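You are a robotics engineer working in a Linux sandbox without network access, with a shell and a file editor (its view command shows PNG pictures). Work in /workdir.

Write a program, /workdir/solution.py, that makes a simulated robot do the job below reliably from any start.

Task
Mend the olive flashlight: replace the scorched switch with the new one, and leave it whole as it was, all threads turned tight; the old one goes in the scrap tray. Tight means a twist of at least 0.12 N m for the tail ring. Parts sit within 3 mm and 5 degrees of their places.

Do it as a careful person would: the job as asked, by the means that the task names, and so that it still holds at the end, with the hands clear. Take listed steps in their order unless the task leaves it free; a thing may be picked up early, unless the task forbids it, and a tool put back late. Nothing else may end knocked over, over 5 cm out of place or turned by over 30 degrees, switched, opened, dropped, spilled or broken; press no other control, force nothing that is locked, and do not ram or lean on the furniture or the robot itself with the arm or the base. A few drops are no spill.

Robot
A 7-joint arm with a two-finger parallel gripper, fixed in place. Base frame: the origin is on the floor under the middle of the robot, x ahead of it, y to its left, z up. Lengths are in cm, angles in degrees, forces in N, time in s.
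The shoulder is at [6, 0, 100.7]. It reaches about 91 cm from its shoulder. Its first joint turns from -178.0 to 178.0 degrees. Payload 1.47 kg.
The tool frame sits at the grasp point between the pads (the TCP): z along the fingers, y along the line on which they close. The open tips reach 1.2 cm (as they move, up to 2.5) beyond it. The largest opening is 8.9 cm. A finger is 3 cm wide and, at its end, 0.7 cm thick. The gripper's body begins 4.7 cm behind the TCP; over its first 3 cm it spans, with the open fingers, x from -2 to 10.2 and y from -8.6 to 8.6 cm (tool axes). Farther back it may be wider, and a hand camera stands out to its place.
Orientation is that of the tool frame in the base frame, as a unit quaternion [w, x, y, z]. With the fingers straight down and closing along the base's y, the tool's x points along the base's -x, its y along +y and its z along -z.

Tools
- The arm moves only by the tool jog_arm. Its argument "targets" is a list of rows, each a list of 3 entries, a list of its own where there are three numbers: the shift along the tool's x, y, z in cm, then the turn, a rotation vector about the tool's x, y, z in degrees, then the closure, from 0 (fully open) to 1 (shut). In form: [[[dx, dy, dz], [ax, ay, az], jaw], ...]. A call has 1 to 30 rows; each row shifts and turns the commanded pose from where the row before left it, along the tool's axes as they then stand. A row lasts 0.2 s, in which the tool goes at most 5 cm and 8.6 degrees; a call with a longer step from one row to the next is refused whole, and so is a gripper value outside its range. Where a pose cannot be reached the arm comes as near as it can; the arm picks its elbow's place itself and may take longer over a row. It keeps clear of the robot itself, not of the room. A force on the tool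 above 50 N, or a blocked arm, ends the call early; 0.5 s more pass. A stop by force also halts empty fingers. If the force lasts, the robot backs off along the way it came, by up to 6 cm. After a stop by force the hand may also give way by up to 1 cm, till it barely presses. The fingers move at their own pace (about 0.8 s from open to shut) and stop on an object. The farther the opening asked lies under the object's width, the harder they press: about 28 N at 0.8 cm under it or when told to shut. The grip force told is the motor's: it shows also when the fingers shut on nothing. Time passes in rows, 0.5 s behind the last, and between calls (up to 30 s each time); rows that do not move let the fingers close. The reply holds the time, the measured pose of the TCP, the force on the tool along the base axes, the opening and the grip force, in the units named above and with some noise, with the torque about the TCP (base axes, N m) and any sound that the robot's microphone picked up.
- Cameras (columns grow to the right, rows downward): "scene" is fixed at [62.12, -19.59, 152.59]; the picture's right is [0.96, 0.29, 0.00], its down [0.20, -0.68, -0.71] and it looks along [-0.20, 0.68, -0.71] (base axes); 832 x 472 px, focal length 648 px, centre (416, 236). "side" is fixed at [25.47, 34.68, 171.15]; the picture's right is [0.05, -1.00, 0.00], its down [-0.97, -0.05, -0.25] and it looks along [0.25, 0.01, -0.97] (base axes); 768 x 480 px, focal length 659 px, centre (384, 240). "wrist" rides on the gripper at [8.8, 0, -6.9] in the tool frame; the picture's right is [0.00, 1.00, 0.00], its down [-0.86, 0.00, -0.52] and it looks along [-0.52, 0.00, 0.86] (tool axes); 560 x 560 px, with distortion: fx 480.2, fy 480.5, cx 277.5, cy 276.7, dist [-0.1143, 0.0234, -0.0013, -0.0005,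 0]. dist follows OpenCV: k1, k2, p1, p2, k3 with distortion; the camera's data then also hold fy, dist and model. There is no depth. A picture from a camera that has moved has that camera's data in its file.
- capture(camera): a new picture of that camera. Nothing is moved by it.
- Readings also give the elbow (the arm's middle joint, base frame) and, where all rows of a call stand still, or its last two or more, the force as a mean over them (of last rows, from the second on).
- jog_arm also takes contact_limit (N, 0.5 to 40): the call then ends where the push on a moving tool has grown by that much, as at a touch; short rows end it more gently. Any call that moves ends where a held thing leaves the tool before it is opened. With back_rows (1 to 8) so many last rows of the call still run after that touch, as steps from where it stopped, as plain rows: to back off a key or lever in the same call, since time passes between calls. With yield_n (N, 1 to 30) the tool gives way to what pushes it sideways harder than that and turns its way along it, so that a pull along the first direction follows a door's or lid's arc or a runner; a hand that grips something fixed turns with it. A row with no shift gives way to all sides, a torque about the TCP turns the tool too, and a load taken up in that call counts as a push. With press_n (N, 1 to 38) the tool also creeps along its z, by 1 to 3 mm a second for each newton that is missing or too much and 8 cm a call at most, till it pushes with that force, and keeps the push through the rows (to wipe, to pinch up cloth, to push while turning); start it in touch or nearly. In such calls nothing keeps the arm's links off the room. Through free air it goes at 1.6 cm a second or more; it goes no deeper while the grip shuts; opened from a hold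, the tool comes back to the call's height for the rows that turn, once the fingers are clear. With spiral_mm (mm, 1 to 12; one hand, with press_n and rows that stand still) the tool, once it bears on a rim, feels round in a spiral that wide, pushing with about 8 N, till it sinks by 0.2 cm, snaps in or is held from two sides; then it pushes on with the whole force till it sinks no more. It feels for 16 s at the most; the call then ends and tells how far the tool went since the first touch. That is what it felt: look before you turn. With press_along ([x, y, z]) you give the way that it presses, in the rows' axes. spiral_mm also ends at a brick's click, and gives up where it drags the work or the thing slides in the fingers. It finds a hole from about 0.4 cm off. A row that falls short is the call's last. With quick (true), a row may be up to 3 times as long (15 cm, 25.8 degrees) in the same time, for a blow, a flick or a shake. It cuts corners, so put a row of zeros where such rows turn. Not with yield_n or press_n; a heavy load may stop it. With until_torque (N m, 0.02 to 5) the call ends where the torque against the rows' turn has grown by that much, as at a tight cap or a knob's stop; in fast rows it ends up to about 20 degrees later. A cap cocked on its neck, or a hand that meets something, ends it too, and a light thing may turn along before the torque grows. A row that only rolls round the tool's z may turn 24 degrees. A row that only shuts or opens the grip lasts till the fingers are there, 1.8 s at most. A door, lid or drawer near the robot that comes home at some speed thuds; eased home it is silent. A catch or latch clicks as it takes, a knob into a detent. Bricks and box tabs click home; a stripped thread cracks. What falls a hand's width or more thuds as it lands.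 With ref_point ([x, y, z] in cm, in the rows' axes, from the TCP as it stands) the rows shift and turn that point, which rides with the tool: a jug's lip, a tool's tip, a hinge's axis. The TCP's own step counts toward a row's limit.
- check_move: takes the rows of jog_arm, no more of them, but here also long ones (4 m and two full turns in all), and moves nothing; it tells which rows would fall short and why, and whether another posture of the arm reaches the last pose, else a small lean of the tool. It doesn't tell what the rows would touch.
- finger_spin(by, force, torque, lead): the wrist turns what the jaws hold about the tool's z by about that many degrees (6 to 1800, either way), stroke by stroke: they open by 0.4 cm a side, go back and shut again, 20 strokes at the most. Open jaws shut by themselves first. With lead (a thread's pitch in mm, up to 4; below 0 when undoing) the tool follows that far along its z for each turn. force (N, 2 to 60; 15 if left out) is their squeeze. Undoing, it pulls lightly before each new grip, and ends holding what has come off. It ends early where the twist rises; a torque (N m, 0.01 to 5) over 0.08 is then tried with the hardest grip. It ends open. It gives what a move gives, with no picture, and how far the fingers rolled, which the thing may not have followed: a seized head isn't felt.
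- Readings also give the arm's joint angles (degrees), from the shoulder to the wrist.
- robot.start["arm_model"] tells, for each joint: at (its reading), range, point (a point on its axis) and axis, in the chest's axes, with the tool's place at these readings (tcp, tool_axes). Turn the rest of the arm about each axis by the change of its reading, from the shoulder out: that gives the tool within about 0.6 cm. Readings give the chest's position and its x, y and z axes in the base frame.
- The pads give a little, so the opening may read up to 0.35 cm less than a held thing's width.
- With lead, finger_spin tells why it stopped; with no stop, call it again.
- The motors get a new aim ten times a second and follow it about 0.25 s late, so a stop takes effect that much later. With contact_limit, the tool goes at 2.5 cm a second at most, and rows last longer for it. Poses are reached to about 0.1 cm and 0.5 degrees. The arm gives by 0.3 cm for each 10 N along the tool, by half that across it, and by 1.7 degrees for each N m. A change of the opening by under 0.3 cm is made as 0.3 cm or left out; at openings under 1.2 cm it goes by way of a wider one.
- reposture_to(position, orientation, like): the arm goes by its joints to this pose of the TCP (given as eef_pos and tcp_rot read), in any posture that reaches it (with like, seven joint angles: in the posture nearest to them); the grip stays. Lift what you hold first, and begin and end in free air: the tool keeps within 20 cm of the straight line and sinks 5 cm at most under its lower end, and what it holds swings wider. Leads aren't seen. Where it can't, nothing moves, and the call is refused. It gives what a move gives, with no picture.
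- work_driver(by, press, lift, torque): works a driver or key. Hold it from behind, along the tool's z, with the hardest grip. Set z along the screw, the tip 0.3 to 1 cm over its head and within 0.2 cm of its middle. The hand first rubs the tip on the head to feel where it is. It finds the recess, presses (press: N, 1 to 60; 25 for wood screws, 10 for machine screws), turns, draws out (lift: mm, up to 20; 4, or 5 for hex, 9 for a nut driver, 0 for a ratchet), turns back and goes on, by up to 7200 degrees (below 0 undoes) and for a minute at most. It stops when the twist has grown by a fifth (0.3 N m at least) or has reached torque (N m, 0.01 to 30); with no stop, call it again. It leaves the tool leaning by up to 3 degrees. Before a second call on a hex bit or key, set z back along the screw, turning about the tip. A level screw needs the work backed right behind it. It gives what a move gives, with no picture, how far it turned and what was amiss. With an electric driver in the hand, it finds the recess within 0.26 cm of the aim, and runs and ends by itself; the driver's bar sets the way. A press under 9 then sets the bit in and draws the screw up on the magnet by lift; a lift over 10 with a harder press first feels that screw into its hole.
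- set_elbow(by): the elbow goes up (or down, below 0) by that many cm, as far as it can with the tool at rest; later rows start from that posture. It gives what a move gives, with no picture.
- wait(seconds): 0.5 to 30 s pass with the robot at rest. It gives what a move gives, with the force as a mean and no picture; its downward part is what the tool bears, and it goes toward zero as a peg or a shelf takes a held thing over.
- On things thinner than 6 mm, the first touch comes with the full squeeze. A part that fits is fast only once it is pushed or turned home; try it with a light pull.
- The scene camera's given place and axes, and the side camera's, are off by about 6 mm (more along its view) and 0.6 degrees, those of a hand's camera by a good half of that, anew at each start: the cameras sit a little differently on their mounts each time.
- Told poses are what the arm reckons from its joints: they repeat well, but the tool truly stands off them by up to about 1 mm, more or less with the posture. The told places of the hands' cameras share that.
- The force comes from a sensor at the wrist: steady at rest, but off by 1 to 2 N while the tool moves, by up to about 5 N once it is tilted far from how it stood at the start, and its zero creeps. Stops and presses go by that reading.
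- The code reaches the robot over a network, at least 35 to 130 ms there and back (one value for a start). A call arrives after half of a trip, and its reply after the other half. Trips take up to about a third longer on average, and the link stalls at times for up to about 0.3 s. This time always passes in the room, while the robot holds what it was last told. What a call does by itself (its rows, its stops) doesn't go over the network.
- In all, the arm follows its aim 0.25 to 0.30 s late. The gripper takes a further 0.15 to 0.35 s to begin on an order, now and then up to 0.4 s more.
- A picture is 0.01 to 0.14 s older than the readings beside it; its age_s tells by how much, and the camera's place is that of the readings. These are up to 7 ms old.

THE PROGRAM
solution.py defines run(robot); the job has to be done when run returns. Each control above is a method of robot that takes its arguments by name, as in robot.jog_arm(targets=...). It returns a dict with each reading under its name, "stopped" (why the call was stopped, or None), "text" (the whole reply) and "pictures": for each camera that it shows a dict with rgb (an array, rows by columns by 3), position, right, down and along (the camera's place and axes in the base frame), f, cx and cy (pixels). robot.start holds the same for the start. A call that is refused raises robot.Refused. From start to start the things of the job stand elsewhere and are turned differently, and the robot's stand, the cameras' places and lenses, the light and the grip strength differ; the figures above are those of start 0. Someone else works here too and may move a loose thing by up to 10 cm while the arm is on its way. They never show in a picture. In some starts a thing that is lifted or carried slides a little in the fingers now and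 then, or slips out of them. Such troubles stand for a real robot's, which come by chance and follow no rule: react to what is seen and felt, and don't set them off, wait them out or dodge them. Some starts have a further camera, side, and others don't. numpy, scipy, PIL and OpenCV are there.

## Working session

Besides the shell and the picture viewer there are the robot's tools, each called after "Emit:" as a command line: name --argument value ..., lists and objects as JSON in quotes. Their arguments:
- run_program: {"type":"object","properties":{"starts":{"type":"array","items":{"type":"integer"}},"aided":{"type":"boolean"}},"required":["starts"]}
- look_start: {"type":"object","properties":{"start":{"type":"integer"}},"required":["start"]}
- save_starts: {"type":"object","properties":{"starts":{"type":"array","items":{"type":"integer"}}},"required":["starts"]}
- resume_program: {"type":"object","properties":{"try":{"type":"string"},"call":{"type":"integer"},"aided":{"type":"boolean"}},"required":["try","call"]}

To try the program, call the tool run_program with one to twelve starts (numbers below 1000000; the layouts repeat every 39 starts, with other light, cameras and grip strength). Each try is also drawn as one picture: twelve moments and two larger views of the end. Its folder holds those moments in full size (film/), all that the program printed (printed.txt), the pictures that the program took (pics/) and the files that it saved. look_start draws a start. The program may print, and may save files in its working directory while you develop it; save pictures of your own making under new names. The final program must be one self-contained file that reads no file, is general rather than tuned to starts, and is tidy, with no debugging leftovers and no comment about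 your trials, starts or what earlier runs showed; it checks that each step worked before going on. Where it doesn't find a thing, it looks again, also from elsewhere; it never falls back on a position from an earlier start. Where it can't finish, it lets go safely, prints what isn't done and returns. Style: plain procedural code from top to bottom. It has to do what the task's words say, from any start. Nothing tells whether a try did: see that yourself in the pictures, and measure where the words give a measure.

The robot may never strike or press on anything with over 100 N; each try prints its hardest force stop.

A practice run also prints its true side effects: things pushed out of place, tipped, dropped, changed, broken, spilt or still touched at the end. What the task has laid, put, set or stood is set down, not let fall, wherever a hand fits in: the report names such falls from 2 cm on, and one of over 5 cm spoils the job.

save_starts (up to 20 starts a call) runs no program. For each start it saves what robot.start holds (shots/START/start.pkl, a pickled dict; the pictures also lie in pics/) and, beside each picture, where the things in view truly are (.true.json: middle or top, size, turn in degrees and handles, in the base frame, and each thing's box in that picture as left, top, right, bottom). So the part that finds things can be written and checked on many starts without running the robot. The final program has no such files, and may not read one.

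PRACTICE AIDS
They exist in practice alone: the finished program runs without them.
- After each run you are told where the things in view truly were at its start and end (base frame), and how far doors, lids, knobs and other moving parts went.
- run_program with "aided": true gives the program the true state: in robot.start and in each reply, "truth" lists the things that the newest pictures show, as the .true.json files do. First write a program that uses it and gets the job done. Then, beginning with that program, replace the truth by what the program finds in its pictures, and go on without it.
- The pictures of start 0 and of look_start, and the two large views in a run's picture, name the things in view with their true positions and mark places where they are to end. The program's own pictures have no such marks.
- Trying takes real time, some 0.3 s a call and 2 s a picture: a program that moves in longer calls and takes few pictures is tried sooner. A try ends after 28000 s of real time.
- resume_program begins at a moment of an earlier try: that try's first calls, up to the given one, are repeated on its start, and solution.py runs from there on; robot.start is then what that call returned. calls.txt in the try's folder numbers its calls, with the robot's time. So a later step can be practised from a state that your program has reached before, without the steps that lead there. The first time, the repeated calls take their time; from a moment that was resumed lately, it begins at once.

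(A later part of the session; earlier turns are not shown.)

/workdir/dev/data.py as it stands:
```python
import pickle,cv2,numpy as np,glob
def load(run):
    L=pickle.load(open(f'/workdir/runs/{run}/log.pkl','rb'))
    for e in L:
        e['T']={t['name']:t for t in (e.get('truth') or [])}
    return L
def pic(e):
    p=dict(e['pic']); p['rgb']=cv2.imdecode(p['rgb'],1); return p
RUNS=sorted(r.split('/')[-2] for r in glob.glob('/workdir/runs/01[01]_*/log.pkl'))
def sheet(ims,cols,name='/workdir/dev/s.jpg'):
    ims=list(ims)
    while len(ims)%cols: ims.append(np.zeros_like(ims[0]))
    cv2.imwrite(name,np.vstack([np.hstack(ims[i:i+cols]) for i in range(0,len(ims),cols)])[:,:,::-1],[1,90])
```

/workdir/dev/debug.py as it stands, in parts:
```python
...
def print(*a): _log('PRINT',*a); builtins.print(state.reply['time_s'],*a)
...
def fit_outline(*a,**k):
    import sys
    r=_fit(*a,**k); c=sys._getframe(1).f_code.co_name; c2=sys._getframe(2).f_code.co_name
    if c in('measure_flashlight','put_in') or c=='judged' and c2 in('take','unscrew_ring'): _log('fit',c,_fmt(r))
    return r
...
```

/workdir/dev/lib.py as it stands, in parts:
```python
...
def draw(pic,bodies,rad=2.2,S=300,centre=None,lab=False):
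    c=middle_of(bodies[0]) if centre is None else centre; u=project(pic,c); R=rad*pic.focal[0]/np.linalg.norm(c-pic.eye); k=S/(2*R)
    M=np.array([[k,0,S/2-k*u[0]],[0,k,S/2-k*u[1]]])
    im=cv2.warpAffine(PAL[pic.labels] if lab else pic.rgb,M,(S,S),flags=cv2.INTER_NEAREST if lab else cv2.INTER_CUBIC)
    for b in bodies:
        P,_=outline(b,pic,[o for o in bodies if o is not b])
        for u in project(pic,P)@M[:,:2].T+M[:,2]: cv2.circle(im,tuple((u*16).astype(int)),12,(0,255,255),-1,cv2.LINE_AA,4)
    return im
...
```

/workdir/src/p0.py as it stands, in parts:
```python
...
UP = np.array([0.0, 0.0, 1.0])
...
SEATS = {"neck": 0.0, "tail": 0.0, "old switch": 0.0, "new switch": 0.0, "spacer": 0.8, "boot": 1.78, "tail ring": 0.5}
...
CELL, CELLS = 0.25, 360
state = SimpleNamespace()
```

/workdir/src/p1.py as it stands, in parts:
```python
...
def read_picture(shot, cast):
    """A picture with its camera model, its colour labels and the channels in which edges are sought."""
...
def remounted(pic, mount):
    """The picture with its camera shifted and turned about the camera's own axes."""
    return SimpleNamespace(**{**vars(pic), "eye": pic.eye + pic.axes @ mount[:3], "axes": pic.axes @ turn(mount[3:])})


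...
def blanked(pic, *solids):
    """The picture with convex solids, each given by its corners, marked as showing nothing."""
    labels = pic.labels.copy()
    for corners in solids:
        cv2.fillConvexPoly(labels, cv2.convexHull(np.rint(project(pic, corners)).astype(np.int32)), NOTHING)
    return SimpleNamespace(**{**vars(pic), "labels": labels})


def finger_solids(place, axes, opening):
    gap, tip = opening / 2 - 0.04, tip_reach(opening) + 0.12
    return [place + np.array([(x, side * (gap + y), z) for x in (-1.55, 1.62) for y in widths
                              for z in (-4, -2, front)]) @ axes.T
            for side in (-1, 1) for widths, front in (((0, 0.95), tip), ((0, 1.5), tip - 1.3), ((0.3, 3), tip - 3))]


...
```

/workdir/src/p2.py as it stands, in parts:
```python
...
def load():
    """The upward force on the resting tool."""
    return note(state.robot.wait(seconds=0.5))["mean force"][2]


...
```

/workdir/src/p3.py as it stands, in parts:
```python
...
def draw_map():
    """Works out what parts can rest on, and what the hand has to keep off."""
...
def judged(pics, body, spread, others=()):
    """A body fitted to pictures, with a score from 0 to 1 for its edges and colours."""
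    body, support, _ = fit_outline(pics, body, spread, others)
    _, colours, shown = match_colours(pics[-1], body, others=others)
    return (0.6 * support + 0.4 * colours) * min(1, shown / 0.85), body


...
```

```bash
cd /workdir && cat src/p4.py
```

```text
# ---------------------------------------------------------------- choosing poses

def hand_points(opening):
    """Points that fill the hand, in the tool's axes."""
    gap, (x, _, z) = opening / 2, state.wrist_eye
    boxes = [((-1.5, gap, 1.1), (1.5, gap + 0.75, 2.5)), ((-1.5, gap, -1), (1.5, gap + 1.5, 1.1)),
             ((-1.7, gap, -4), (1.7, gap + 3.2, -1)), ((-2, 0, -9), (2, gap + 4.4, -4)),
             ((-4, 0, -22), (4.4, 5.2, -4.5)), ((-5.8, 0, -12.3), (-4, 2.2, -7.7)), ((4, 0, z - 2.8), (x + 2.5, 2.3, z + 2.2))]
    half = np.concatenate([np.stack(np.meshgrid(*(np.linspace(a, b, int((b - a) / 1.4) + 2) for a, b in zip(*box))),
                                    -1).reshape(-1, 3) for box in boxes])
    return np.concatenate([half, half * (1, -1, 1)])


def widened(heights, margin):
    return cv2.dilate(heights.astype(np.float32), disc(margin))


def cheapest(options, opening, loose=False, back=0.0):
    """The best of some (cost, place, axes, ...) options that the arm reaches, also from back cm behind.

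    Nearness to things, a far roll of the wrist and the roll of a failed try all add to the cost.
    """
    heights = np.maximum(state.heights, np.where(loose, state.floor + 2.2, 0))
    maps = [widened(heights, margin) for margin in (0.25, 0.75, 1.5, 3)]
    hand, ranked = hand_points(opening), []
    for cost, place, axes, *rest in options:
        points = place + np.concatenate([hand, hand - (0, 0, back)]) @ axes.T
        cells, wrist = cells_of(points), roll_for(place, axes)
        depths = np.array([(layer[cells] - points[:, 2]).max() for layer in maps])
        cost += np.clip(depths, 0, 1.5) @ (12, 2, 1, 0.5) + abs(wrist - state.reply["joint angles"][6]) / 250
        cost += 3 * sum(abs(axes[:, 1] @ side) > 0.8 for side in state.blocked)
        if depths[0] < 2.5:
            ranked.append((cost, place, axes, *rest))
    for _, place, axes, *rest in sorted(ranked, key=lambda option: option[0]):
        behind = place - back * axes[:, 2]
        postures = [joints_for(point, axes) for point in (place, aloft(place), aloft(behind))]
        if all(joints is not None for joints in postures):
            links = arm_at(postures[0])[0]
            links = np.concatenate([np.linspace(links[i], links[i + 1], 12) for i in (3, 5)])
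            if (links[:, 2] - 7 > maps[-1][cells_of(links)]).all():
                return place, axes, *rest
    raise Mishap("the hand finds no room or reach")


def lowest_finger_corner(tips, axes, opening):
    return tips[2] - 1.5 * abs(axes[2, 0]) - (opening / 2 + 0.75) * abs(axes[2, 1])


def grasp_pose(body, side, skew):
    """The pose that closes on a part along side, turned about it by skew degrees off the part's axis.

    Returns its place and axes, and how far the hand has to hold back to keep off the ground.
    """
    shape, foot, axis = body
    side = unit(side - axis * (side @ axis))
    way = turn(side * np.radians(skew)) @ -axis
    axes = np.column_stack([np.cross(side, way), side, way])
    tips = foot + axis * GRIPS[shape][0]
    if skew:
        low, high, *_ = max(SHAPES[shape], key=lambda piece: piece[2])
        tips = foot + axis * (low + high) / 2 + axes @ (0.8 * axes[2, 0], 0, 0.6)
    ground = middle_of(body)[2] - depth_below_middle(shape, axis)
    short = max(0, ground + 0.15 - lowest_finger_corner(tips, axes, opening_for(shape, skew))) / max(-way[2], 0.1)
    return tips - way * (short + tip_reach(GRIPS[shape][2] + 0.7)), axes, short


def opening_for(shape, skew):
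    return max(GRIPS[shape][1], 3.8) if skew else GRIPS[shape][1]


def grasp_options(body):
    """Grasps along a part's axis, and skewed ones after which it can be stood up elsewhere."""
    tilt, options = degrees_between(body[2], UP), []
    level = unit(np.cross(UP, body[2])) if 2 < tilt < 178 else frame_of(body[2])[:, 0]
    for angle in range(0, 360, 15):
        side = turn(body[2] * np.radians(angle)) @ level
        for skew in range(-180, 180, 10) if abs(side[2]) < 0.15 else (0,):
            place, axes, short = grasp_pose(body, side, skew)
            lean = degrees_between(axes[:, 2], -UP)
            if lean < 58 and axes[2, 0] > -0.62 and short < (0.8 if skew else 0.3):
                still_tilted = max(skew - 55, -skew - 30, 0)
                options.append((8 * bool(skew) + 0.08 * still_tilted + 0.03 * lean + 2 * short, place, axes, skew))
    return options


def set_down_options(spot, upright):
    """Poses that put the held part on a spot, as nearly upright as they can if that is asked for."""
    shape, _, axis = state.held
    ideal, options = np.degrees(np.arctan2(axis[0], -axis[2])) * upright, []
    for lean in {*range(-35, 61, 5), float(np.clip(ideal, -35, 60))}:
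        for azimuth in range(0, 360, 15):
            axes = pointing(-UP, azimuth) @ turn((0, np.radians(lean), 0))
            place = spot + UP * depth_below_middle(shape, axes @ axis) - axes @ middle_of(state.held)
            place[2] += max(0, spot[2] - lowest_finger_corner(place + 2.5 * axes[:, 2], axes, 0))
            options.append((0.08 * abs(lean - ideal), place, axes))
    return options


def free_spot(pic):
    """The roomiest spot on the mat, or else on the bench between mat, fixture and tray."""
    radius = max(piece[2] for piece in SHAPES[state.held[0]])
    things = state.mat | state.plate | state.tray
    bench = cv2.fillConvexPoly(np.zeros(things.shape, np.uint8), cv2.convexHull(cv2.findNonZero(things.astype(np.uint8))), 1)
    seen = labels_at(without_flashlight(pic), map_points(MAT_HEIGHT)) != NOTHING
    room = np.minimum(depth_in(~loose_things(pic, held_body())), depth_in(seen) + 1.5)
    merit = (np.minimum(room, 4.2) + 0.08 * np.minimum(distance_from(state.neck), 15) + 1.2 * state.mat
             - 0.5 * np.maximum(distance_from(state.shoulder) - 67, 0))
    level = np.maximum(depth_in(state.mat), depth_in((bench > 0) & ~things & (state.clutter == 0))) > radius + 0.9
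    if not (level & (room > radius + 0.5)).any():
        raise Trouble("there is no free spot to set a part down")
    return on_floor(map_points(0)[np.unravel_index(np.where(level, merit, -np.inf).argmax(), merit.shape)])


# ---------------------------------------------------------------- looking

def picture(camera="wrist"):
    shot = state.robot.capture(camera=camera)["pictures"][camera]
    pic = read_picture(shot, state.casts[camera])
    if camera == "wrist":
        pic = blanked(remounted(pic, state.mount), *finger_solids(*pose(), state.reply["opening"]))
    return pic


def look_at(point, height=0.0, roll_by=0):
    """A wrist picture of a point from above, with a free line of sight and the wrist rolled by about roll_by."""
    options, screens = [], widened(state.heights, 1.5)
    for pull in range(0, 36, 4):
        inward = np.sign(45 - np.hypot(*(point - state.shoulder)[:2])) * heading(bearing(point))
        place = aloft((*(point + pull * inward)[:2], height))
        for azimuth in range(0, 360, 20):
            axes = pointing(unit(point - place), azimuth)
            sight = np.linspace(point, place + axes @ state.wrist_eye, 30)[4:]
            change = abs(roll_for(place, axes) - state.reply["joint angles"][6])
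            cost = pull / 4 + abs(change - roll_by) / 40 + 4 * (screens[cells_of(sight)] > sight[:, 2]).any()
            options.append((cost, place, axes))
    travel(*cheapest(options, state.opening))
    return picture()


def look_at_stack(wrist=None):
    """A wrist picture from straight over the flashlight, with the last joint at about the given angle."""
    wrist = np.clip(state.reply["joint angles"][6], -150, 150) if wrist is None else wrist
    travel(aloft(state.neck), pointing(-UP, bearing(state.neck) - wrist))
    return picture()


def lay_out_map(neck):
    state.neck, state.corner = neck, neck - (CELL * CELLS / 2, CELL * CELLS / 2, NECK_HEIGHT)
    state.mat = state.tray = state.plate = np.zeros((CELLS, CELLS), bool)
    state.clutter = np.zeros((CELLS, CELLS))
    draw_map()


def find_flashlight(pics):
    """Finds the tail in the given pictures, or else by looking around, and then from two sides with the wrist."""
    height = pose()[0][2]
    sightings = [s for s in map(spot_tail, pics) if s]
    for azimuth in (0, 40, -40, 80, -80):
        if not sightings:
            state.neck = np.array([*(state.shoulder + 48 * heading(azimuth))[:2], height - 8.5])
            travel(aloft(state.neck), pointing(-UP, azimuth + 150))
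            sightings = [s for s in map(spot_tail, map(picture, state.casts)) if s]
    near = []
    for _ in range(5):
        if sightings and len(near) < 2:
            lay_out_map(meeting_point(sightings + near) - 2.9 * UP)
            near += [s for s in [spot_tail(look_at(state.neck, height - 4, 120 if near else 0))] if s]
    if len(near) < 2:
        raise Trouble("the olive flashlight was not found")
    lay_out_map(meeting_point(near) - 2.9 * UP)


def touch_ring():
    """The height of the ring's top, felt with a finger tip on either side of the button."""
    grip(2.3)
    over = state.neck + UP * (2.5 + tip_reach(2.3))
    settle(over + 2.4 * UP, pointing(-UP, bearing(state.neck) - state.reply["joint angles"][6]))
    touched = feel(over - 2.4 * UP, 3)
    height = pose()[0][2] - tip_reach(2.3)
    rise()
    if not touched:
        raise Mishap("the ring's top was not felt")
    return height


def measure_flashlight():
    """Fixes the flashlight's place and the wrist camera's mounting from three sides and a touch."""
    side = np.sign(state.reply["joint angles"][6] + 1e-3)
    pics = [look_at_stack(wrist) for wrist in (120 * side, 0, -120 * side)]
    sightings = [s for s in map(spot_tail, pics) if s]
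    if len(sightings) < 2:
        raise Mishap("the flashlight is not under the hand")
    spans, mount = (0.7, 0.6, 0.5, 0.4, 0.3, 0.2, 0.12, 0.07, 0.05), (0.35, 0.35, 0.5, 0.006, 0.006, 0.006)
    tail, support, _ = fit_outline(pics, ("tail", meeting_point(sightings) - 2.9 * UP, UP),
                                   (0.5, 0.5, 0.7, 1e-3, 1e-3, *mount), spans=spans)
    if support < 0.4:
        raise Mishap("the tail's outline does not fit")
    state.neck = tail[1]
    state.neck[2] = touch_ring() - 2.5
    tail, support, change = fit_outline(pics, ("tail", state.neck, UP), (0.3, 0.3, 1e-3, 1e-3, 1e-3, *mount), spans=spans)
    if support < 0.4:
        raise Mishap("the tail's outline does not fit")
    state.mount = state.mount + change
    lay_out_map(tail[1])
    return [remounted(pic, change) for pic in pics]


def survey(pics):
    """Maps fixture, mat, tray and clutter from high over the flashlight."""
    grip(WIDEST)
    state.views = list(pics)
    for wrist in np.sign(state.reply["joint angles"][6] + 1e-3) * np.array([135, 45, -45, -135]):
        place = state.neck + 19 * UP - heading(bearing(state.neck)) * max(0, distance_from(state.shoulder)[cells_of(state.neck)] - 60)
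        travel(place, pointing(-UP, bearing(place) - wrist))
        state.views.append(picture())
    state.plate, _ = find_rectangle(state.views, WHITE, PLATE_HEIGHT, PLATE_SIDES, within=7)
    state.mat, _ = find_rectangle(state.views, BLUE, MAT_HEIGHT, MAT_SIDES)
    state.tray, _ = find_rectangle(state.views, RED, TRAY_RIM, TRAY_SIDES)
    state.views += [picture(camera) for camera in state.casts if camera != "wrist"]
    state.clutter = carve_clutter(state.views)
    draw_map()
    if not (state.mat.any() and state.tray.any()):
        raise Mishap("the mat or the scrap tray was not found")
    score, body = max((find_part(pic, "new switch") for pic in state.views[3:7]), key=lambda entry: entry[0])
    state.last_seen["new switch"] = middle_of(body) if body else map_points(0)[state.mat].mean(0)


def find_tray():
    """Looks at the tray until all of it shows under the hand; returns the picture and the middle of its floor."""
    for attempt in range(5):
        middle = map_points(TRAY_FLOOR)[state.tray].mean(0)
        pic = look_at(middle, state.neck[2] + 12, 90 * (attempt > 1))
        cells, miss = find_rectangle([pic], RED, TRAY_RIM, TRAY_SIDES, within=45)
        if cells.any():
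            state.tray = cells
            draw_map()
            if miss < 1.8:
                return pic, map_points(TRAY_FLOOR)[cells].mean(0)
    raise Mishap("the scrap tray was not found")


def locate(shape):
    """Finds a loose part: where it was last seen, then in wider looks. Returns a picture of it and its body."""
    first = on_floor(state.last_seen[shape])
    around = sorted((on_floor(state.neck + 19 * heading(azimuth)) for azimuth in range(0, 360, 60)),
                    key=lambda point: np.linalg.norm(point - first))
    looks = [(first, 0, 0), (first, 17, 120), (first, 17, 120)] + [(point, 19, 60) for point in around]
    for point, height, roll_by in looks:
        try:
            pic = look_at(point, state.neck[2] + height, roll_by)
            if height:
                state.views.append(pic)
                state.clutter = carve_clutter(state.views)
                draw_map()
            score, body = find_part(pic, shape)
            if score > 0.42 and (height or score < 0.58 or np.linalg.norm(body[1] - point) > 5):
                pic = look_at(on_floor(middle_of(body)), 0, 60 * (score < 0.58))
                score, body = find_part(pic, shape)
        except Mishap:
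            continue
        if score > 0.52:
            state.last_seen[shape] = middle_of(body)
            return pic, body
    raise Trouble(f"the {shape} was not found")


def top_of_stack(pic, shapes, expected):
    """Which of the shapes shows on top of the flashlight; any pose is tried for the expected one. Score and body."""
    fits = [judged([pic], (shape, state.neck + UP * SEATS[shape], UP), (0.12, 0.12, 0.1, 0.05, 0.05)) for shape in shapes]
    score, body = max(fits, key=lambda entry: entry[0])
    if expected in RESTS and (body[0] != expected or score < 0.6):
        for over in (0.3, 1.0):
            ground = state.neck + UP * (SEATS[expected] + over)
            fits.append(best_pose(pic, expected, ground, {0, 15, 30, *RESTS[expected]}, 0.4))
    return max(fits, key=lambda entry: entry[0])


def is_seated(body):
    offset = body[1] - state.neck - UP * SEATS[body[0]]
    return np.hypot(*offset[:2]) < 0.28 and abs(offset[2]) < 0.22 and degrees_between(body[2], UP) < 5
```

```bash
cd /workdir && cat src/p5.py; cat dev/lib.py
```

```text
# ---------------------------------------------------------------- handling parts

def held_body():
    place, axes = pose()
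    shape, foot, axis = state.held
    return shape, place + axes @ foot, axes @ axis


def hold(body):
    """Closes the fingers on a body and notes where it sits in them."""
    shape, foot, axis = body
    if not GRIPS[shape][2] + 0.15 < grip(GRIPS[shape][2]) < 2 * max(piece[2] for piece in SHAPES[shape]) + 0.35:
        raise Mishap(f"the fingers missed the {shape}")
    place, axes = pose()
    state.held = shape, (foot - place) @ axes * (1, 0, 1), unit(axis @ axes * (1, 0, 1))


def release():
    shape, foot, axis = held_body()
    state.last_seen[shape], state.held = foot, None
    grip(max(state.reply["opening"] + 1.3, GRIPS[shape][1]))
    place, axes = pose()
    move(place - 3 * axes[:, 2], step=1.5)


def check_hold(pic):
    """Refits the held part, which may have slid down between the fingers."""
    place, axes = pose()
    own = SimpleNamespace(**{**vars(pic), "eye": (pic.eye - place) @ axes, "axes": axes.T @ pic.axes})
    shape, foot, axis = state.held
    fits = [fit_outline([own], (shape, foot + (0, 0, slide), axis), (0.08, 0.06, 0.15, 0.015, 0.015), spans=(0.15, 0.1, 0.07, 0.05))
            for slide in (0, 0.25, 0.5, 0.75)]
    state.held = max(fits, key=lambda fit: fit[1] - 0.03 * np.linalg.norm(fit[0][1] - foot))[0]


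def take(pic, body):
    """Picks up a part that was seen in a picture. Tells whether it is held along its axis, ready to be put in."""
    shape = body[0]
    state.last_seen[shape] = middle_of(body)
    stacked = body[1][2] > state.neck[2] - 1
    body = steadied(pic, body, stacked)
    _, axes, skew = cheapest(grasp_options(body), opening_for(shape, body[2][2] < 0.7), loose_things(pic, body), back=4.0)
    grip(opening_for(shape, skew))
    travel(grasp_pose(body, axes[:, 1], skew)[0] - 4.0 * axes[:, 2], axes)
    near = picture()
    score, closer = judged([near], body, (0.25, 0.25, 0.08, 0.08, 0.08))
    if score < 0.48 or np.linalg.norm(middle_of(closer) - middle_of(body)) > 0.6:
        raise Mishap(f"the {shape} is not where it was seen")
    body = steadied(near, closer, stacked)
    place, axes, _ = grasp_pose(body, axes[:, 1], skew)
    settle(place - 2.6 * axes[:, 2], axes)
    if not (move(place, axes, step=0.3, contact_limit=4) and settle(place, axes)) and np.linalg.norm(pose()[0] - place) > 0.25:
        state.blocked.append(axes[:, 1])
        raise Mishap(f"something is in the fingers' way at the {shape}")
    state.blocked.clear()
    hold(body)
    move(place + 3.2 * (-axes[:, 2] if stacked and not skew else UP), step=0.8)
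    return not skew


def steadied(pic, body, stacked):
    """A body that seems to stand upright on its seat or the floor, refitted as doing exactly so."""
    shape, foot, axis = body
    if shape == "spacer" and axis[2] < 0:
        foot, axis = foot + axis * 1.2, -axis
    ground = state.neck[2] + SEATS[shape] if stacked else on_floor(foot)[2] - SHAPES[shape][0][0] / 2
    if degrees_between(axis, UP) > 6 or abs(foot[2] - ground) > 0.25:
        return shape, foot, axis
    return fit_outline([pic], (shape, np.array([*foot[:2], ground]), UP), (0.2, 0.2, 0.02, 1e-3, 1e-3))[0]


def set_down(pic, spot, upright):
    """Lowers the held part on to a spot until it touches, and lets go."""
    loose = loose_things(pic, held_body())
    place, axes = cheapest(set_down_options(spot, upright), state.reply["opening"] + 1.3, loose, back=3.0)
    travel(place + 2.2 * UP, axes)
    if not move(place + 1.0 * UP, step=0.3, contact_limit=3) or feel(place - 0.8 * UP, 2):
        return release()
    raise Mishap("nothing was felt under the part")


def park():
    pic = look_at(map_points(MAT_HEIGHT)[state.mat].mean(0), state.neck[2] + 11)
    set_down(pic, free_spot(pic), upright=True)


def bin_held():
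    set_down(*find_tray(), upright=False)


def put_in(under):
    """Lowers the held part into its seat on the part under it; lets go of all but the ring."""
    shape = state.held[0]
    seat = state.neck[2] + SEATS[shape]
    for attempt in range(3):
        pic = look_at_stack(-60 if shape == "tail ring" else None)
        check_hold(pic)
        base, support, _ = fit_outline([pic], (under, state.neck + UP * SEATS[under], UP), (0.15, 0.15, 0.02, 0.01, 0.01), [held_body()])
        if support < 0.35:
            break
        axes = pose()[1]
        axes = turn(np.cross(axes @ state.held[2], UP)) @ axes
        aim = (base[1] + state.neck) / 2 if shape == "tail ring" else base[1]
        place = np.array([aim[0], aim[1], seat]) - axes @ state.held[1]
        clear = SEATS[under] + length_of(under) + 0.4 - SEATS[shape]
        settle(place + clear * UP, axes)
        touched = feel(place - 0.4 * UP, 2.5)
        if touched and pose()[0][2] - place[2] < 0.33:
            return None if shape == "tail ring" else release()
        move(place + (clear + 0.5) * UP, step=1)
    park()
    raise Mishap(f"the {shape} did not go into its seat")


def recover(mishap):
    """Frees the hand after a mishap and lets things come to rest."""
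    print(f"{mishap}; looking again")
    try:
        if state.held:
            park()
    except Mishap:
        if state.held:
            raise Trouble(f"the {state.held[0]} could not be set down") from mishap
    grip(max(state.reply["opening"] + 1, 3.6) if state.reply["opening"] < 5 else state.opening)
    place, axes = pose()
    if place[2] < aloft(place)[2] - 3:
        move(place - 2.5 * axes[:, 2], step=1.5)
    rise()
    note(state.robot.wait(seconds=2))


def persist(step, tries, failure):
    """Repeats a step until it tells that its aim is reached."""
    for _ in range(tries):
        try:
            if step():
                return
        except Mishap as mishap:
            recover(mishap)
    raise Trouble(failure)


# ---------------------------------------------------------------- the steps of the job

def get_bearings():
    find_flashlight([picture(camera) for camera in state.casts])
    survey(measure_flashlight())
    return True


def unscrew_ring():
    """Turns the ring off stroke by stroke, until a light pull no longer lifts the flashlight with it."""
    grip(GRIPS["tail ring"][1])
    score, tail = judged([look_at_stack(145)], ("tail", state.neck, UP), (0.2, 0.2, 0.3, 0.01, 0.01))
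    if score < 0.45:
        raise Mishap("the tail does not show where it was")
    ring = ("tail ring", np.array([*state.neck[:2], max(state.neck[2], tail[1][2] - 0.1)]), UP)
    place, axes, _ = grasp_pose(ring, pose()[1][:, 1], 0)
    if not settle(place, axes):
        raise Mishap("the fingers did not get round the ring")
    for stroke in range(8):
        empty = load()
        if grip(GRIPS["tail ring"][2]) < 3.2 or not roll(-300, PITCH * 300 / 360):
            raise Mishap("the ring did not turn")
        place[2] = pose()[0][2]
        if stroke >= 3:
            move(place + 0.7 * UP, step=0.3)
            if load() > empty - 1.5:
                hold(("tail ring", pose()[0] - UP * (GRIPS["tail ring"][0] + tip_reach(3.6)), UP))
                state.unscrewed = True
                move(place + 4 * UP, step=0.8)
                park()
                return True
            move(place, step=0.3)
        grip(GRIPS["tail ring"][1])
        roll(300)
        settle(place, axes)
    raise Trouble("the tail ring does not come off")


def take_apart():
    """Takes the uppermost part off the flashlight; tells when its neck is empty."""
    if not state.unscrewed:
        unscrew_ring()
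    pic = look_at_stack()
    score, body = top_of_stack(pic, ("tail ring", "boot", "spacer", "old switch", "neck"), state.handled)
    if score < 0.42:
        look_at_stack((state.reply["joint angles"][6] + 270) % 300 - 150)
        raise Mishap("what lies on top of the flashlight is unclear")
    if body[0] == "neck":
        state.neck[:2] = body[1][:2]
        return True
    state.handled = body[0]
    take(pic, body)
    bin_held() if body[0] == "old switch" else park()


def scrap_old_switch():
    """Tells whether the old switch lies in the tray, and else brings it there."""
    pic, _ = find_tray()
    inside = map_points(TRAY_FLOOR + 0.8)[depth_in(state.tray) > 1.2]
    score, body = find_part(pic, "old switch")
    if score < 0.52:
        if np.isin(labels_at(pic, inside), (DARK, GOLD)).sum() * CELL ** 2 > 1.5 and state.tray[cells_of(state.last_seen["old switch"])]:
            return True
        pic, body = locate("old switch")
    if depth_in(state.tray)[cells_of(middle_of(body))] > 1:
        return True
    take(pic, body)
    bin_held()


def screw_ring_on():
    """Turns the ring down until the twist is reached; tells whether it then sits as low as it did at first."""
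    state.held, state.last_seen["tail ring"], stopped = None, state.neck, None
    for _ in range(5):
        stopped = note(state.robot.finger_spin(by=1800, force=20, torque=TORQUE, lead=10 * PITCH))["stopped"]
        if stopped:
            break
    grip(5.4)
    rise()
    look_at_stack(0)
    return "torque asked" in (stopped or "") and touch_ring() < state.neck[2] + 2.5 + 0.12


def put_together():
    """Puts the next part on the flashlight; tells when the ring is on and tight."""
    order = ("neck", "new switch", "spacer", "boot", "tail ring")
    if not state.unscrewed:
        unscrew_ring()
    pic = look_at_stack()
    score, body = top_of_stack(pic, order, state.handled)
    if score < 0.42:
        look_at_stack((state.reply["joint angles"][6] + 270) % 300 - 150)
        raise Mishap("what lies on top of the flashlight is unclear")
    shape = body[0]
    if shape == "neck" or shape != "tail ring" and is_seated(body):
        shape = order[order.index(shape) + 1]
        pic, body = locate(shape)
    state.handled = shape
    if not take(pic, body):
        return park()
    put_in(order[order.index(shape) - 1])
    if shape == "tail ring":
        state.unscrewed = False
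        return screw_ring_on()


def run(robot):
    start = robot.start
    state.robot, state.reply, state.opening = robot, start, WIDEST
    state.held, state.handled, state.unscrewed = None, "tail ring", False
    state.last_seen, state.blocked, state.mount = {}, [], np.zeros(6)
    state.casts = {camera: colour_cast(shot["rgb"]) for camera, shot in start["pictures"].items()}
    state.wrist_eye = (np.array(start["pictures"]["wrist"]["position"]) - pose()[0]) @ pose()[1]
    read_arm_model(start)
    try:
        persist(get_bearings, 3, "the flashlight and its surroundings could not be made out")
        persist(take_apart, 14, "the flashlight could not be taken apart")
        persist(scrap_old_switch, 6, "the old switch is not in the scrap tray")
        persist(put_together, 24, "the flashlight is not back together")
        print("done: the new switch is in, the ring is tight, the old switch is in the tray")
    except Trouble as trouble:
        print(f"not done: {trouble}")
import sys; sys.path.insert(0,'/workdir/dev')
import pickle,glob,time,json
for f in sorted(glob.glob('/workdir/src/p[0-9].py')): exec(compile(open(f).read(),f,'exec'))
from data import load as load_run,RUNS,sheet
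import data
np.set_printoptions(precision=2,suppress=True,linewidth=170)
CAL=pickle.load(open('/workdir/dev/cal2.pkl','rb'))
PAL=np.array([(0,0,0),(255,0,255),(30,30,30),(200,170,120),(255,255,255),(60,160,0),(255,120,0),(200,0,0),(255,255,0),(0,90,255)],'u1')
def getpic(e,cast,mount=None):
    s=data.pic(e); w='model' in s and s['rgb'].shape[0]==s['rgb'].shape[1]
    p=read_picture(s,cast); p.rgb=s['rgb']
    if w and mount is not None: p=remounted(p,mount)
    if w: p=blanked(p,*finger_solids(*e['pose'],e['opening']))
    return p
def draw(pic,bodies,rad=2.2,S=300,centre=None,lab=False):
    c=middle_of(bodies[0]) if centre is None else centre; u=project(pic,c); R=rad*pic.focal[0]/np.linalg.norm(c-pic.eye); k=S/(2*R)
    M=np.array([[k,0,S/2-k*u[0]],[0,k,S/2-k*u[1]]])
    im=cv2.warpAffine(PAL[pic.labels] if lab else pic.rgb,M,(S,S),flags=cv2.INTER_NEAREST if lab else cv2.INTER_CUBIC)
    for b in bodies:
        P,_=outline(b,pic,[o for o in bodies if o is not b])
        for u in project(pic,P)@M[:,:2].T+M[:,2]: cv2.circle(im,tuple((u*16).astype(int)),12,(0,255,255),-1,cv2.LINE_AA,4)
    return im
def text(im,t):
    im=np.ascontiguousarray(im); cv2.putText(im,t,(3,14),0,0.45,(0,0,0),3); cv2.putText(im,t,(3,14),0,0.45,(255,255,255),1); return im
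NAME={'tail ring':'tail ring','switch boot':'boot','switch spacer':'spacer','new switch':'new switch','scorched switch':'old switch'}
def setup(run):
    L=load_run(run); n=int(run.split('start')[1]); cast=colour_cast(data.pic(L[0])['rgb'])
    c=np.array(L[1]['T']['tail ring']['centre']); state.neck=np.array([c[0],c[1],87.9]); state.corner=state.neck-(45,45,NECK_HEIGHT)
    pics=[getpic(e,cast,CAL[run]) for e in L if e['tag'] in('survey','top','cal')]
    st=pickle.load(open(f'/workdir/shots/{n%39}/start.pkl','rb'))
    fixed=[read_picture(st['pictures'][k],colour_cast(st['pictures'][k]['rgb'])) for k in('scene',)]
    W=[without_flashlight(p) for p in pics]; F=[without_flashlight(p) for p in fixed]
    state.mat,m1=find_rectangle(W,BLUE,MAT_HEIGHT,MAT_SIDES); state.tray,m2=find_rectangle(W,RED,TRAY_RIM,TRAY_SIDES); state.plate,m3=find_rectangle(W,WHITE,PLATE_HEIGHT,PLATE_SIDES,7)
    state.clutter=carve_clutter(W+F); draw_map()
    return L,cast,(m1,m2,m3)
def mapim(extra=None):
    h=state.heights-state.corner[2]; im=cv2.applyColorMap((np.sqrt(h/18).clip(0,1)*255).astype('u1'),cv2.COLORMAP_JET)[...,::-1].copy()
    if extra is not None: im[extra]=255
    return im[::-1,::-1].copy()
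```

```bash
cd /workdir && cat dev/data.py; ls runs | tail -5; ls runs/013_start0; tail -30 runs/013_start0/log.txt | cut -c1-260; nproc; free -g
```

```text
import pickle,cv2,numpy as np,glob
def load(run):
    L=pickle.load(open(f'/workdir/runs/{run}/log.pkl','rb'))
    for e in L:
        e['T']={t['name']:t for t in (e.get('truth') or [])}
    return L
def pic(e):
    p=dict(e['pic']); p['rgb']=cv2.imdecode(p['rgb'],1); return p
RUNS=sorted(r.split('/')[-2] for r in glob.glob('/workdir/runs/01[01]_*/log.pkl'))
def sheet(ims,cols,name='/workdir/dev/s.jpg'):
    ims=list(ims)
    while len(ims)%cols: ims.append(np.zeros_like(ims[0]))
    cv2.imwrite(name,np.vstack([np.hstack(ims[i:i+cols]) for i in range(0,len(ims),cols)])[:,:,::-1],[1,90])
011_start70
011_start74
012_start55
012_start67
013_start0
calls.txt
film
film.png
log.txt
pics
pics.pkl
printed.txt
solution.py
  pic37 wrist [51.29 38.54 96.41] op 5.8
  top_of_stack pic37 (tail ring,boot,spacer,old switch,neck) old switch = (0.31,(neck,[51.28 38.51 87.89],[-0.    0.01  1.  ]))
  pic38 wrist [51.3  38.5  96.39] op 5.8
 > recover what lies on top of the flashlight is unclear t 273.3 call 184
  PRINT what lies on top of the flashlight is unclear; looking again
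 > take_apart t 276.8 call 186
  pic39 wrist [51.3  38.51 96.39] op 5.8
  top_of_stack pic39 (tail ring,boot,spacer,old switch,neck) old switch = (0.35,(spacer,[51.29 38.49 88.7 ],[ 0.01 -0.01  1.  ]))
  pic40 wrist [51.31 38.49 96.42] op 5.8
 > recover what lies on top of the flashlight is unclear t 282.2 call 189
  PRINT what lies on top of the flashlight is unclear; looking again
 > take_apart t 285.7 call 191
  pic41 wrist [51.3  38.5  96.42] op 5.8
  top_of_stack pic41 (tail ring,boot,spacer,old switch,neck) old switch = (0.33,(neck,[51.27 38.48 87.91],[-0.02  0.02  1.  ]))
  pic42 wrist [51.3  38.51 96.42] op 5.8
 > recover what lies on top of the flashlight is unclear t 290.6 call 195
  PRINT what lies on top of the flashlight is unclear; looking again
 > take_apart t 294.1 call 197
  pic43 wrist [51.3  38.5  96.42] op 5.8
  top_of_stack pic43 (tail ring,boot,spacer,old switch,neck) old switch = (0.35,(spacer,[51.29 38.51 88.7 ],[0.01 0.   1.  ]))
  pic44 wrist [51.29 38.52 96.4 ] op 5.8
 > recover what lies on top of the flashlight is unclear t 299.5 call 200
  PRINT what lies on top of the flashlight is unclear; looking again
 > take_apart t 302.9 call 202
  pic45 wrist [51.31 38.52 96.41] op 5.8
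  top_of_stack pic45 (tail ring,boot,spacer,old switch,neck) old switch = (0.33,(spacer,[51.24 38.49 88.71],[-0.01  0.    1.  ]))
  pic46 wrist [51.26 38.43 96.42] op 5.8
 > recover what lies on top of the flashlight is unclear t 307.1 call 205
  PRINT what lies on top of the flashlight is unclear; looking again
 PRINT not done: the flashlight could not be taken apart
2
               total        used        free      shared  buff/cache   available
Mem:               3           0           3           0           0           3
Swap:              0           0           0
```

```bash
cd /workdir && cat >> dev/lib.py <<'EOF'


def lp(run):
    """load pics.pkl of a debug run"""
    d=glob.glob(f'/workdir/runs/{run}*/pics.pkl')[0]
    return pickle.load(open(d,'rb'))
def gp(e):
    """rebuild picture + state from a pics.pkl entry"""
    s=dict(e['shot']); s['rgb']=cv2.imdecode(s['rgb'],1)
    p=read_picture(s,e['cast']); p.rgb=s['rgb']
    if e['cam']=='wrist': p=blanked(remounted(p,e['mount']),*finger_solids(*e['pose'],e['opening']))
    st=e['st']
    if 'mat' in st:
        state.neck=st['neck'].copy(); state.corner=st['corner'].copy()
        for k in('mat','tray','plate'): setattr(state,k,np.unpackbits(st[k])[:CELLS*CELLS].reshape(CELLS,CELLS)>0)
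        state.clutter=st['clutter'].astype('f4'); draw_map()
    state.held=e['held']
    return p
EOF
cat > dev/t20.py <<'EOF'
exec(open('/workdir/dev/lib.py').read())
L=lp('013')
ims=[]
for i in (25,27,39,45):
    p=gp(L[i]); b=('neck',state.neck,UP)
    ims+=[draw(p,[],centre=state.neck,S=330,rad=2.6),draw(p,[b],S=330,rad=2.6),draw(p,[b],S=330,rad=2.6,lab=True)]
    print(i,[ (s,round(judged([p],(s,state.neck+UP*SEATS[s],UP),(0.12,0.12,0.1,0.05,0.05))[0],2)) for s in ("tail ring", "boot", "spacer", "old switch","new switch", "neck")], fit_outline([p],b,(0.12,0.12,0.1,0.05,0.05))[1])
sheet(ims[:9],3)
EOF
python3 dev/t20.py; head -70 runs/013_start0/log.txt | cut -c1-220
```

```text
25 [('tail ring', np.float64(0.01)), ('boot', np.float64(0.03)), ('spacer', np.float64(0.32)), ('old switch', np.float64(0.2)), ('new switch', np.float64(0.26)), ('neck', np.float64(0.32))] 0.5285843994967261
27 [('tail ring', np.float64(0.03)), ('boot', np.float64(0.03)), ('spacer', np.float64(0.27)), ('old switch', np.float64(0.18)), ('new switch', np.float64(0.21)), ('neck', np.float64(0.31))] 0.5245438803454135
39 [('tail ring', np.float64(0.03)), ('boot', np.float64(0.03)), ('spacer', np.float64(0.35)), ('old switch', np.float64(0.28)), ('new switch', np.float64(0.25)), ('neck', np.float64(0.31))] 0.5223587803122094
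45 [('tail ring', np.float64(0.02)), ('boot', np.float64(0.03)), ('spacer', np.float64(0.33)), ('old switch', np.float64(0.21)), ('new switch', np.float64(0.27)), ('neck', np.float64(0.32))] 0.5267675171599897
 pic0 scene [ 36.66  28.21 116.54] op 8.88
 pic1 wrist [ 36.66  28.21 116.54] op 8.88
 pic2 side [ 36.66  28.21 116.54] op 8.88
 > find_flashlight (pic0,pic1,pic2) t 0.0 call 3
  cheapest list 8.90 = ([ 50.69  38.63 112.54],z[ 0.  0. -1.]y[0. 1. 0.])
  pic3 wrist [ 50.67  38.61 112.5 ] op 8.88 |h boot [51.3, 38.6, 90.4] 0 |l ring [51.3, 38.6, 89.1] 0
  cheapest list 8.90 = ([ 50.63  38.65 112.54],z[ 0.  0. -1.]y[ 0.87 -0.5   0.  ])
  pic4 wrist [ 50.61  38.64 112.48] op 8.88 |h boot [51.3, 38.6, 90.4] 0 |l ring [51.3, 38.6, 89.1] 0
 > measure_flashlight t 5.5 call 7
  pic5 wrist [51.24 38.89 96.02] op 8.88 |h boot [51.3, 38.6, 90.4] 0 |l ring [51.3, 38.6, 89.1] 0
  pic6 wrist [51.21 38.88 96.05] op 8.88 |h boot [51.3, 38.6, 90.4] 0 |l ring [51.3, 38.6, 89.1] 0
  pic7 wrist [51.17 38.93 95.98] op 8.88 |h boot [51.3, 38.6, 90.4] 0 |l ring [51.3, 38.6, 89.1] 0
  fit measure_flashlight ((tail,[51.26 38.5  87.53],[-0.  0.  1.]),0.58,[-0.18  0.42  0.79 -0.   -0.   -0.  ])
  feel [51.26 38.5  90.13] 3 = True at [51.29 38.56 92.9 ] [0.0, -0.1, 0.5]
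  touch_ring = 90.40
  fit measure_flashlight ((tail,[51.26 38.5  87.9 ],[-0.  0.  1.]),0.58,[-0.18  0.6   0.48 -0.   -0.   -0.  ])
 > survey (pic5,pic6,pic7) t 25.8 call 19
  pic8 wrist [ 51.27  38.49 106.9 ] op 8.88 |h boot [51.3, 38.6, 90.4] 0 |l ring [51.3, 38.6, 89.1] 0
  pic9 wrist [ 51.24  38.49 106.87] op 8.88 |h boot [51.3, 38.6, 90.4] 0 |l ring [51.3, 38.6, 89.1] 0
  pic10 wrist [ 51.26  38.51 106.86] op 8.88 |h boot [51.3, 38.6, 90.4] 0 |l ring [51.3, 38.6, 89.1] 0
  pic11 wrist [ 51.24  38.49 106.89] op 8.88 |h boot [51.3, 38.6, 90.4] 0 |l ring [51.3, 38.6, 89.1] 0
  find_rectangle (pic5,pic6,pic7,pic8,pic9,pic10,pic11) 4 0.80 (9.60,9.60) = (arr,0.69)
  find_rectangle (pic5,pic6,pic7,pic8,pic9,pic10,pic11) 9 0.60 (10.40,15) = (arr,0.12)
  find_rectangle (pic5,pic6,pic7,pic8,pic9,pic10,pic11) 7 2.40 (10.30,12.30) = (arr,0.33)
  pic12 scene [ 51.24  38.49 106.89] op 8.88 |h boot [51.3, 38.6, 90.4] 0 |l ring [51.3, 38.6, 89.1] 0
  pic13 side [ 51.24  38.49 106.89] op 8.88 |h boot [51.3, 38.6, 90.4] 0 |l ring [51.3, 38.6, 89.1] 0
  find_part pic8 new switch = (0.54,(new switch,[43.46 48.97 76.69],[ 0.01 -0.01  1.  ]))
  find_part pic9 new switch = (0.61,(new switch,[43.53 48.8  76.69],[0.01 0.   1.  ]))
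  find_part pic10 new switch = (0.00,None)
  find_part pic11 new switch = (0.00,None)
 > take_apart t 36.7 call 30
  > unscrew_ring t 36.7 call 30
   pic14 wrist [51.25 38.53 96.4 ] op 5.0 |h boot [51.3, 38.6, 90.4] 0 |l ring [51.3, 38.6, 89.1] 0
   fit judged ((tail,[51.24 38.5  87.89],[0. 0. 1.]),0.56,[])
   load = -0.03
   load = -0.17
   load = -0.02
   load = -0.02
   load = -0.51
   hold (tail ring,[51.17 38.49 89.13],[0. 0. 1.]) = None held (tail ring,[-0.    0.    2.78],[ 0. -0. -1.])
   > park t 111.1 call 65
    cheapest list 2.80 = ([46.05 49.26 98.9 ],z[ 0.  0. -1.]y[0. 1. 0.])
    pic15 wrist [46.1  49.23 98.86] op 3.6 |switch [43.6, 49.1, 77.7] 0 |l ring [46.2, 49.2, 97.3] 0
    free_spot pic15 = [49.38 49.13 76.7 ]
    cheapest list 4.90 arr = ([49.38 49.13 79.43],z[-0.  0. -1.]y[0.71 0.71 0.  ])
    feel [49.38 49.13 78.63] 2 = True at [49.37 49.09 79.52] [0.1, 0.2, 0.4]
    > release t 122.0 call 72
  pic16 wrist [51.24 38.49 96.48] op 5.0 |spacer [51.3, 38.6, 89.3] 0 |h boot [51.3, 38.6, 90.4] 0 |switch [51.3, 38.6, 88.9] 0
  top_of_stack pic16 (tail ring,boot,spacer,old switch,neck) tail ring = (0.71,(boot,[51.3  38.53 89.66],[-0.01  0.01  1.  ]))
  > take pic16 (boot,[51.3  38.53 89.66],[-0.01  0.01  1.  ]) t 127.5 call 77
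   steadied pic16 (boot,[51.3  38.53 89.66],[-0.01  0.01  1.  ]) True = (boot,[51.29 38.55 89.68],[-0.  0.  1.])
   cheapest list 3.00 arr = ([51.29 38.55 92.9 ],z[ 0. -0. -1.]y[0.87 0.5  0.  ],0)
   pic17 wrist [51.23 38.6  96.89] op 3.0 |spacer [51.3, 38.6, 89.3] 0 |h boot [51.3, 38.6, 90.4] 0 |switch [51.3, 38.6, 88.9] 0
   fit judged ((boot,[51.3  38.47 89.68],[-0.02  0.02  1.  ]),0.60,[])
   steadied pic17 (boot,[51.3  38.47 89.68],[-0.02  0.02  1.  ]) True = (boot,[51.29 38.48 89.68],[-0.  0.  1.])
   hold (boot,[51.29 38.48 89.68],[-0.  0.  1.]) = None held (boot,[ 0.02 -0.    3.21],[-0. -0. -1.])
  > park t 140.9 call 88
   cheapest list 1.00 = ([46.05 49.26 98.9 ],z[ 0.  0. -1.]y[0.87 0.5  0.  ])
   pic18 wrist [46.02 49.25 98.87] op 1.32 |switch [43.6, 49.1, 77.7] 0 |h boot [46.0, 49.3, 96.4] 0 |l ring [49.5, 49.0, 77.9] 0
   free_spot pic18 = [43.38 43.88 76.7 ]
   cheapest list 2.62 arr = ([43.38 43.88 79.91],z[ 0. -0. -1.]y[0.87 0.5  0.  ])
   feel [43.38 43.88 79.11] 2 = True at [43.38 43.86 79.91] [0.1, -0.1, 0.3]
   > release t 150.1 call 94
 > take_apart t 152.3 call 96
  pic19 wrist [51.27 38.57 96.41] op 2.96 |spacer [51.3, 38.5, 89.3] 0 |switch [51.3, 38.5, 88.9] 0
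  top_of_stack pic19 (tail ring,boot,spacer,old switch,neck) boot = (0.63,(spacer,[51.34 38.49 88.71],[ 0.   -0.01  1.  ]))
  > take pic19 (spacer,[51.34 38.49 88.71],[ 0.   -0.01  1.  ]) t 155.0 call 99
   steadied pic19 (spacer,[51.34 38.49 88.71],[ 0.   -0.01  1.  ]) True = (spacer,[51.35 38.48 88.7 ],[-0. -0.  1.])
   cheapest list 3.60 arr = ([51.35 38.48 91.55],z[ 0.  0. -1.]y[0.97 0.26 0.  ],0)
   pic20 wrist [51.31 38.41 95.57] op 3.56 |spacer [51.3, 38.5, 89.3] 0 |switch [51.3, 38.5, 88.9] 0
```

View /workdir/dev/s.jpg

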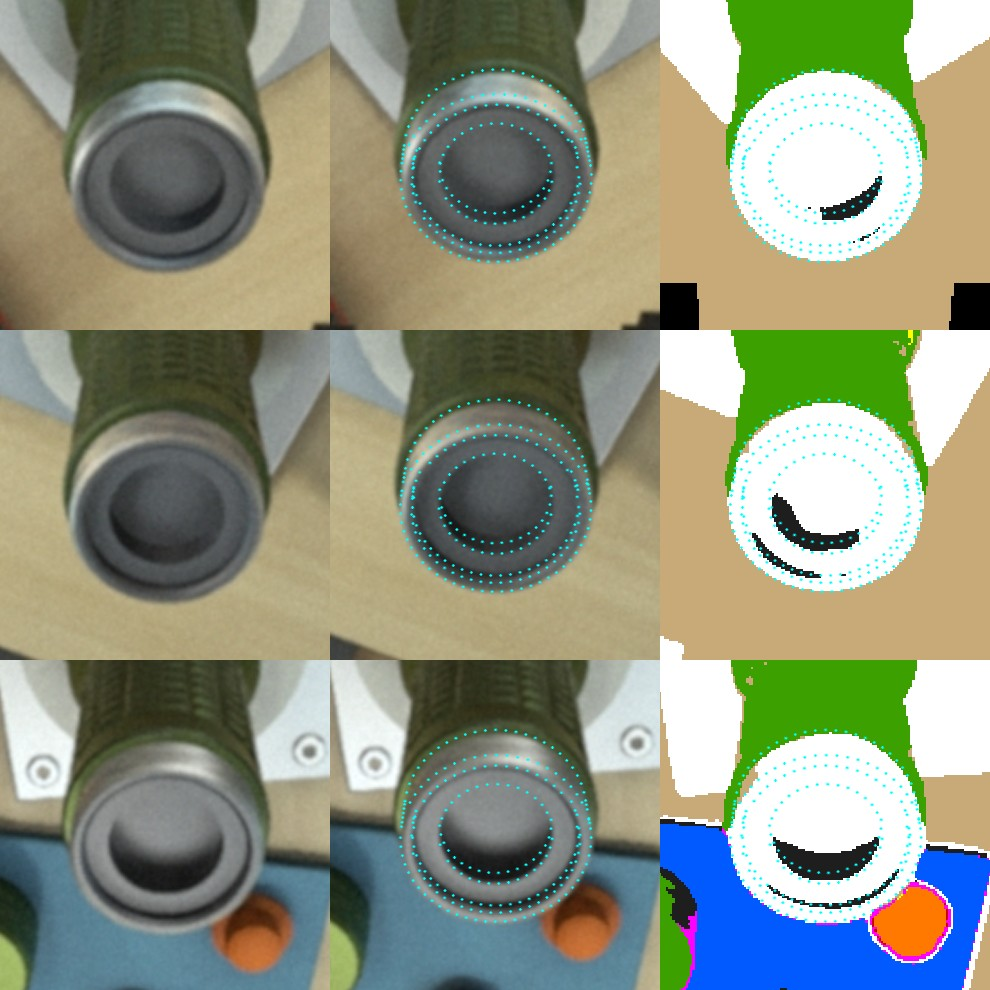

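```bash
cd /workdir && cat > dev/t21.py <<'EOF'
exec(open('/workdir/dev/lib.py').read())
import collections
L=load_run(RUNS[0])
print([(i,e['tag']) for i,e in enumerate(L) if 'pic' in e])
print(RUNS)
print({k:v for k,v in L[5]['T'].items() if 'ring' in k})
EOF
python3 dev/t21.py
```

```text
[(0, 'top'), (1, 'cal'), (2, 'cal'), (3, 'cal'), (4, 'survey'), (5, 'survey'), (6, 'survey'), (7, 'lift:tail ring'), (8, 'over:tail ring'), (9, 'low:tail ring'), (10, 'aim:tail ring'), (11, 'touch:tail ring'), (12, 'post:tail ring'), (13, 'stack'), (14, 'pre:switch boot'), (15, 'grip:switch boot'), (16, 'lift:switch boot'), (17, 'high:switch boot'), (18, 'over:switch boot'), (19, 'low:switch boot'), (20, 'aim:switch boot'), (21, 'touch:switch boot'), (22, 'post:switch boot'), (23, 'stack'), (24, 'pre:switch spacer'), (25, 'grip:switch spacer'), (26, 'lift:switch spacer'), (27, 'high:switch spacer'), (28, 'over:switch spacer'), (29, 'low:switch spacer'), (30, 'aim:switch spacer'), (31, 'touch:switch spacer'), (32, 'post:switch spacer'), (33, 'stack'), (34, 'pre:scorched switch'), (35, 'grip:scorched switch'), (36, 'lift:scorched switch'), (37, 'high:scorched switch'), (38, 'over:scorched switch'), (39, 'low:scorched switch'), (40, 'aim:scorched switch'), (41, 'touch:scorched switch'), (42, 'post:scorched switch'), (43, 'stack'), (44, 'pre:new switch'), (45, 'grip:new switch'), (46, 'lift:new switch'), (47, 'high:new switch'), (48, 'over:new switch'), (49, 'low:new switch'), (50, 'aim:new switch'), (51, 'touch:new switch'), (52, 'post:new switch'), (53, 'pre:switch spacer'), (54, 'grip:switch spacer'), (55, 'lift:switch spacer'), (56, 'high:switch spacer'), (57, 'over:switch spacer'), (58, 'low:switch spacer'), (59, 'aim:switch spacer'), (60, 'touch:switch spacer'), (61, 'post:switch spacer'),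 (62, 'pre:switch boot'), (63, 'grip:switch boot'), (64, 'lift:switch boot'), (65, 'high:switch boot'), (66, 'over:switch boot'), (67, 'low:switch boot'), (68, 'aim:switch boot'), (69, 'touch:switch boot'), (70, 'post:switch boot'), (71, 'pre:tail ring'), (72, 'grip:tail ring'), (73, 'lift:tail ring'), (74, 'high:tail ring'), (75, 'over:tail ring'), (76, 'low:tail ring'), (77, 'aim:tail ring'), (78, 'touch:tail ring'), (79, 'end')]
['010_start0', '010_start10', '010_start15', '010_start18', '010_start6', '010_start9', '011_start46', '011_start55', '011_start58', '011_start62', '011_start63', '011_start65', '011_start67', '011_start69', '011_start70', '011_start74']
{'tail ring': {'name': 'tail ring', 'centre': [51.3, 38.6, 89.1], 'size': [3.6, 3.6, 2.5], 'yaw': -45.0, 'tilt': 0, 'foot_top_z': [87.9, 90.4]}, 'soldering iron cord': {'name': 'soldering iron cord', 'centre': [59.6, 59.7, 76.7], 'corners': [[67.5, 69.7, 77.8], [50.8, 67.9, 80.3], [57.2, 53.7, 76.3], [67.7, 51.4, 76.3]], 'top_z': 80.7}, 'soldering iron': {'name': 'soldering iron', 'centre': [58.2, 75.3, 80.7], 'size': [18.2, 1.5, 1.5], 'yaw': 45.0, 'tilt': 0, 'foot_top_z': [79.9, 81.4]}}
```

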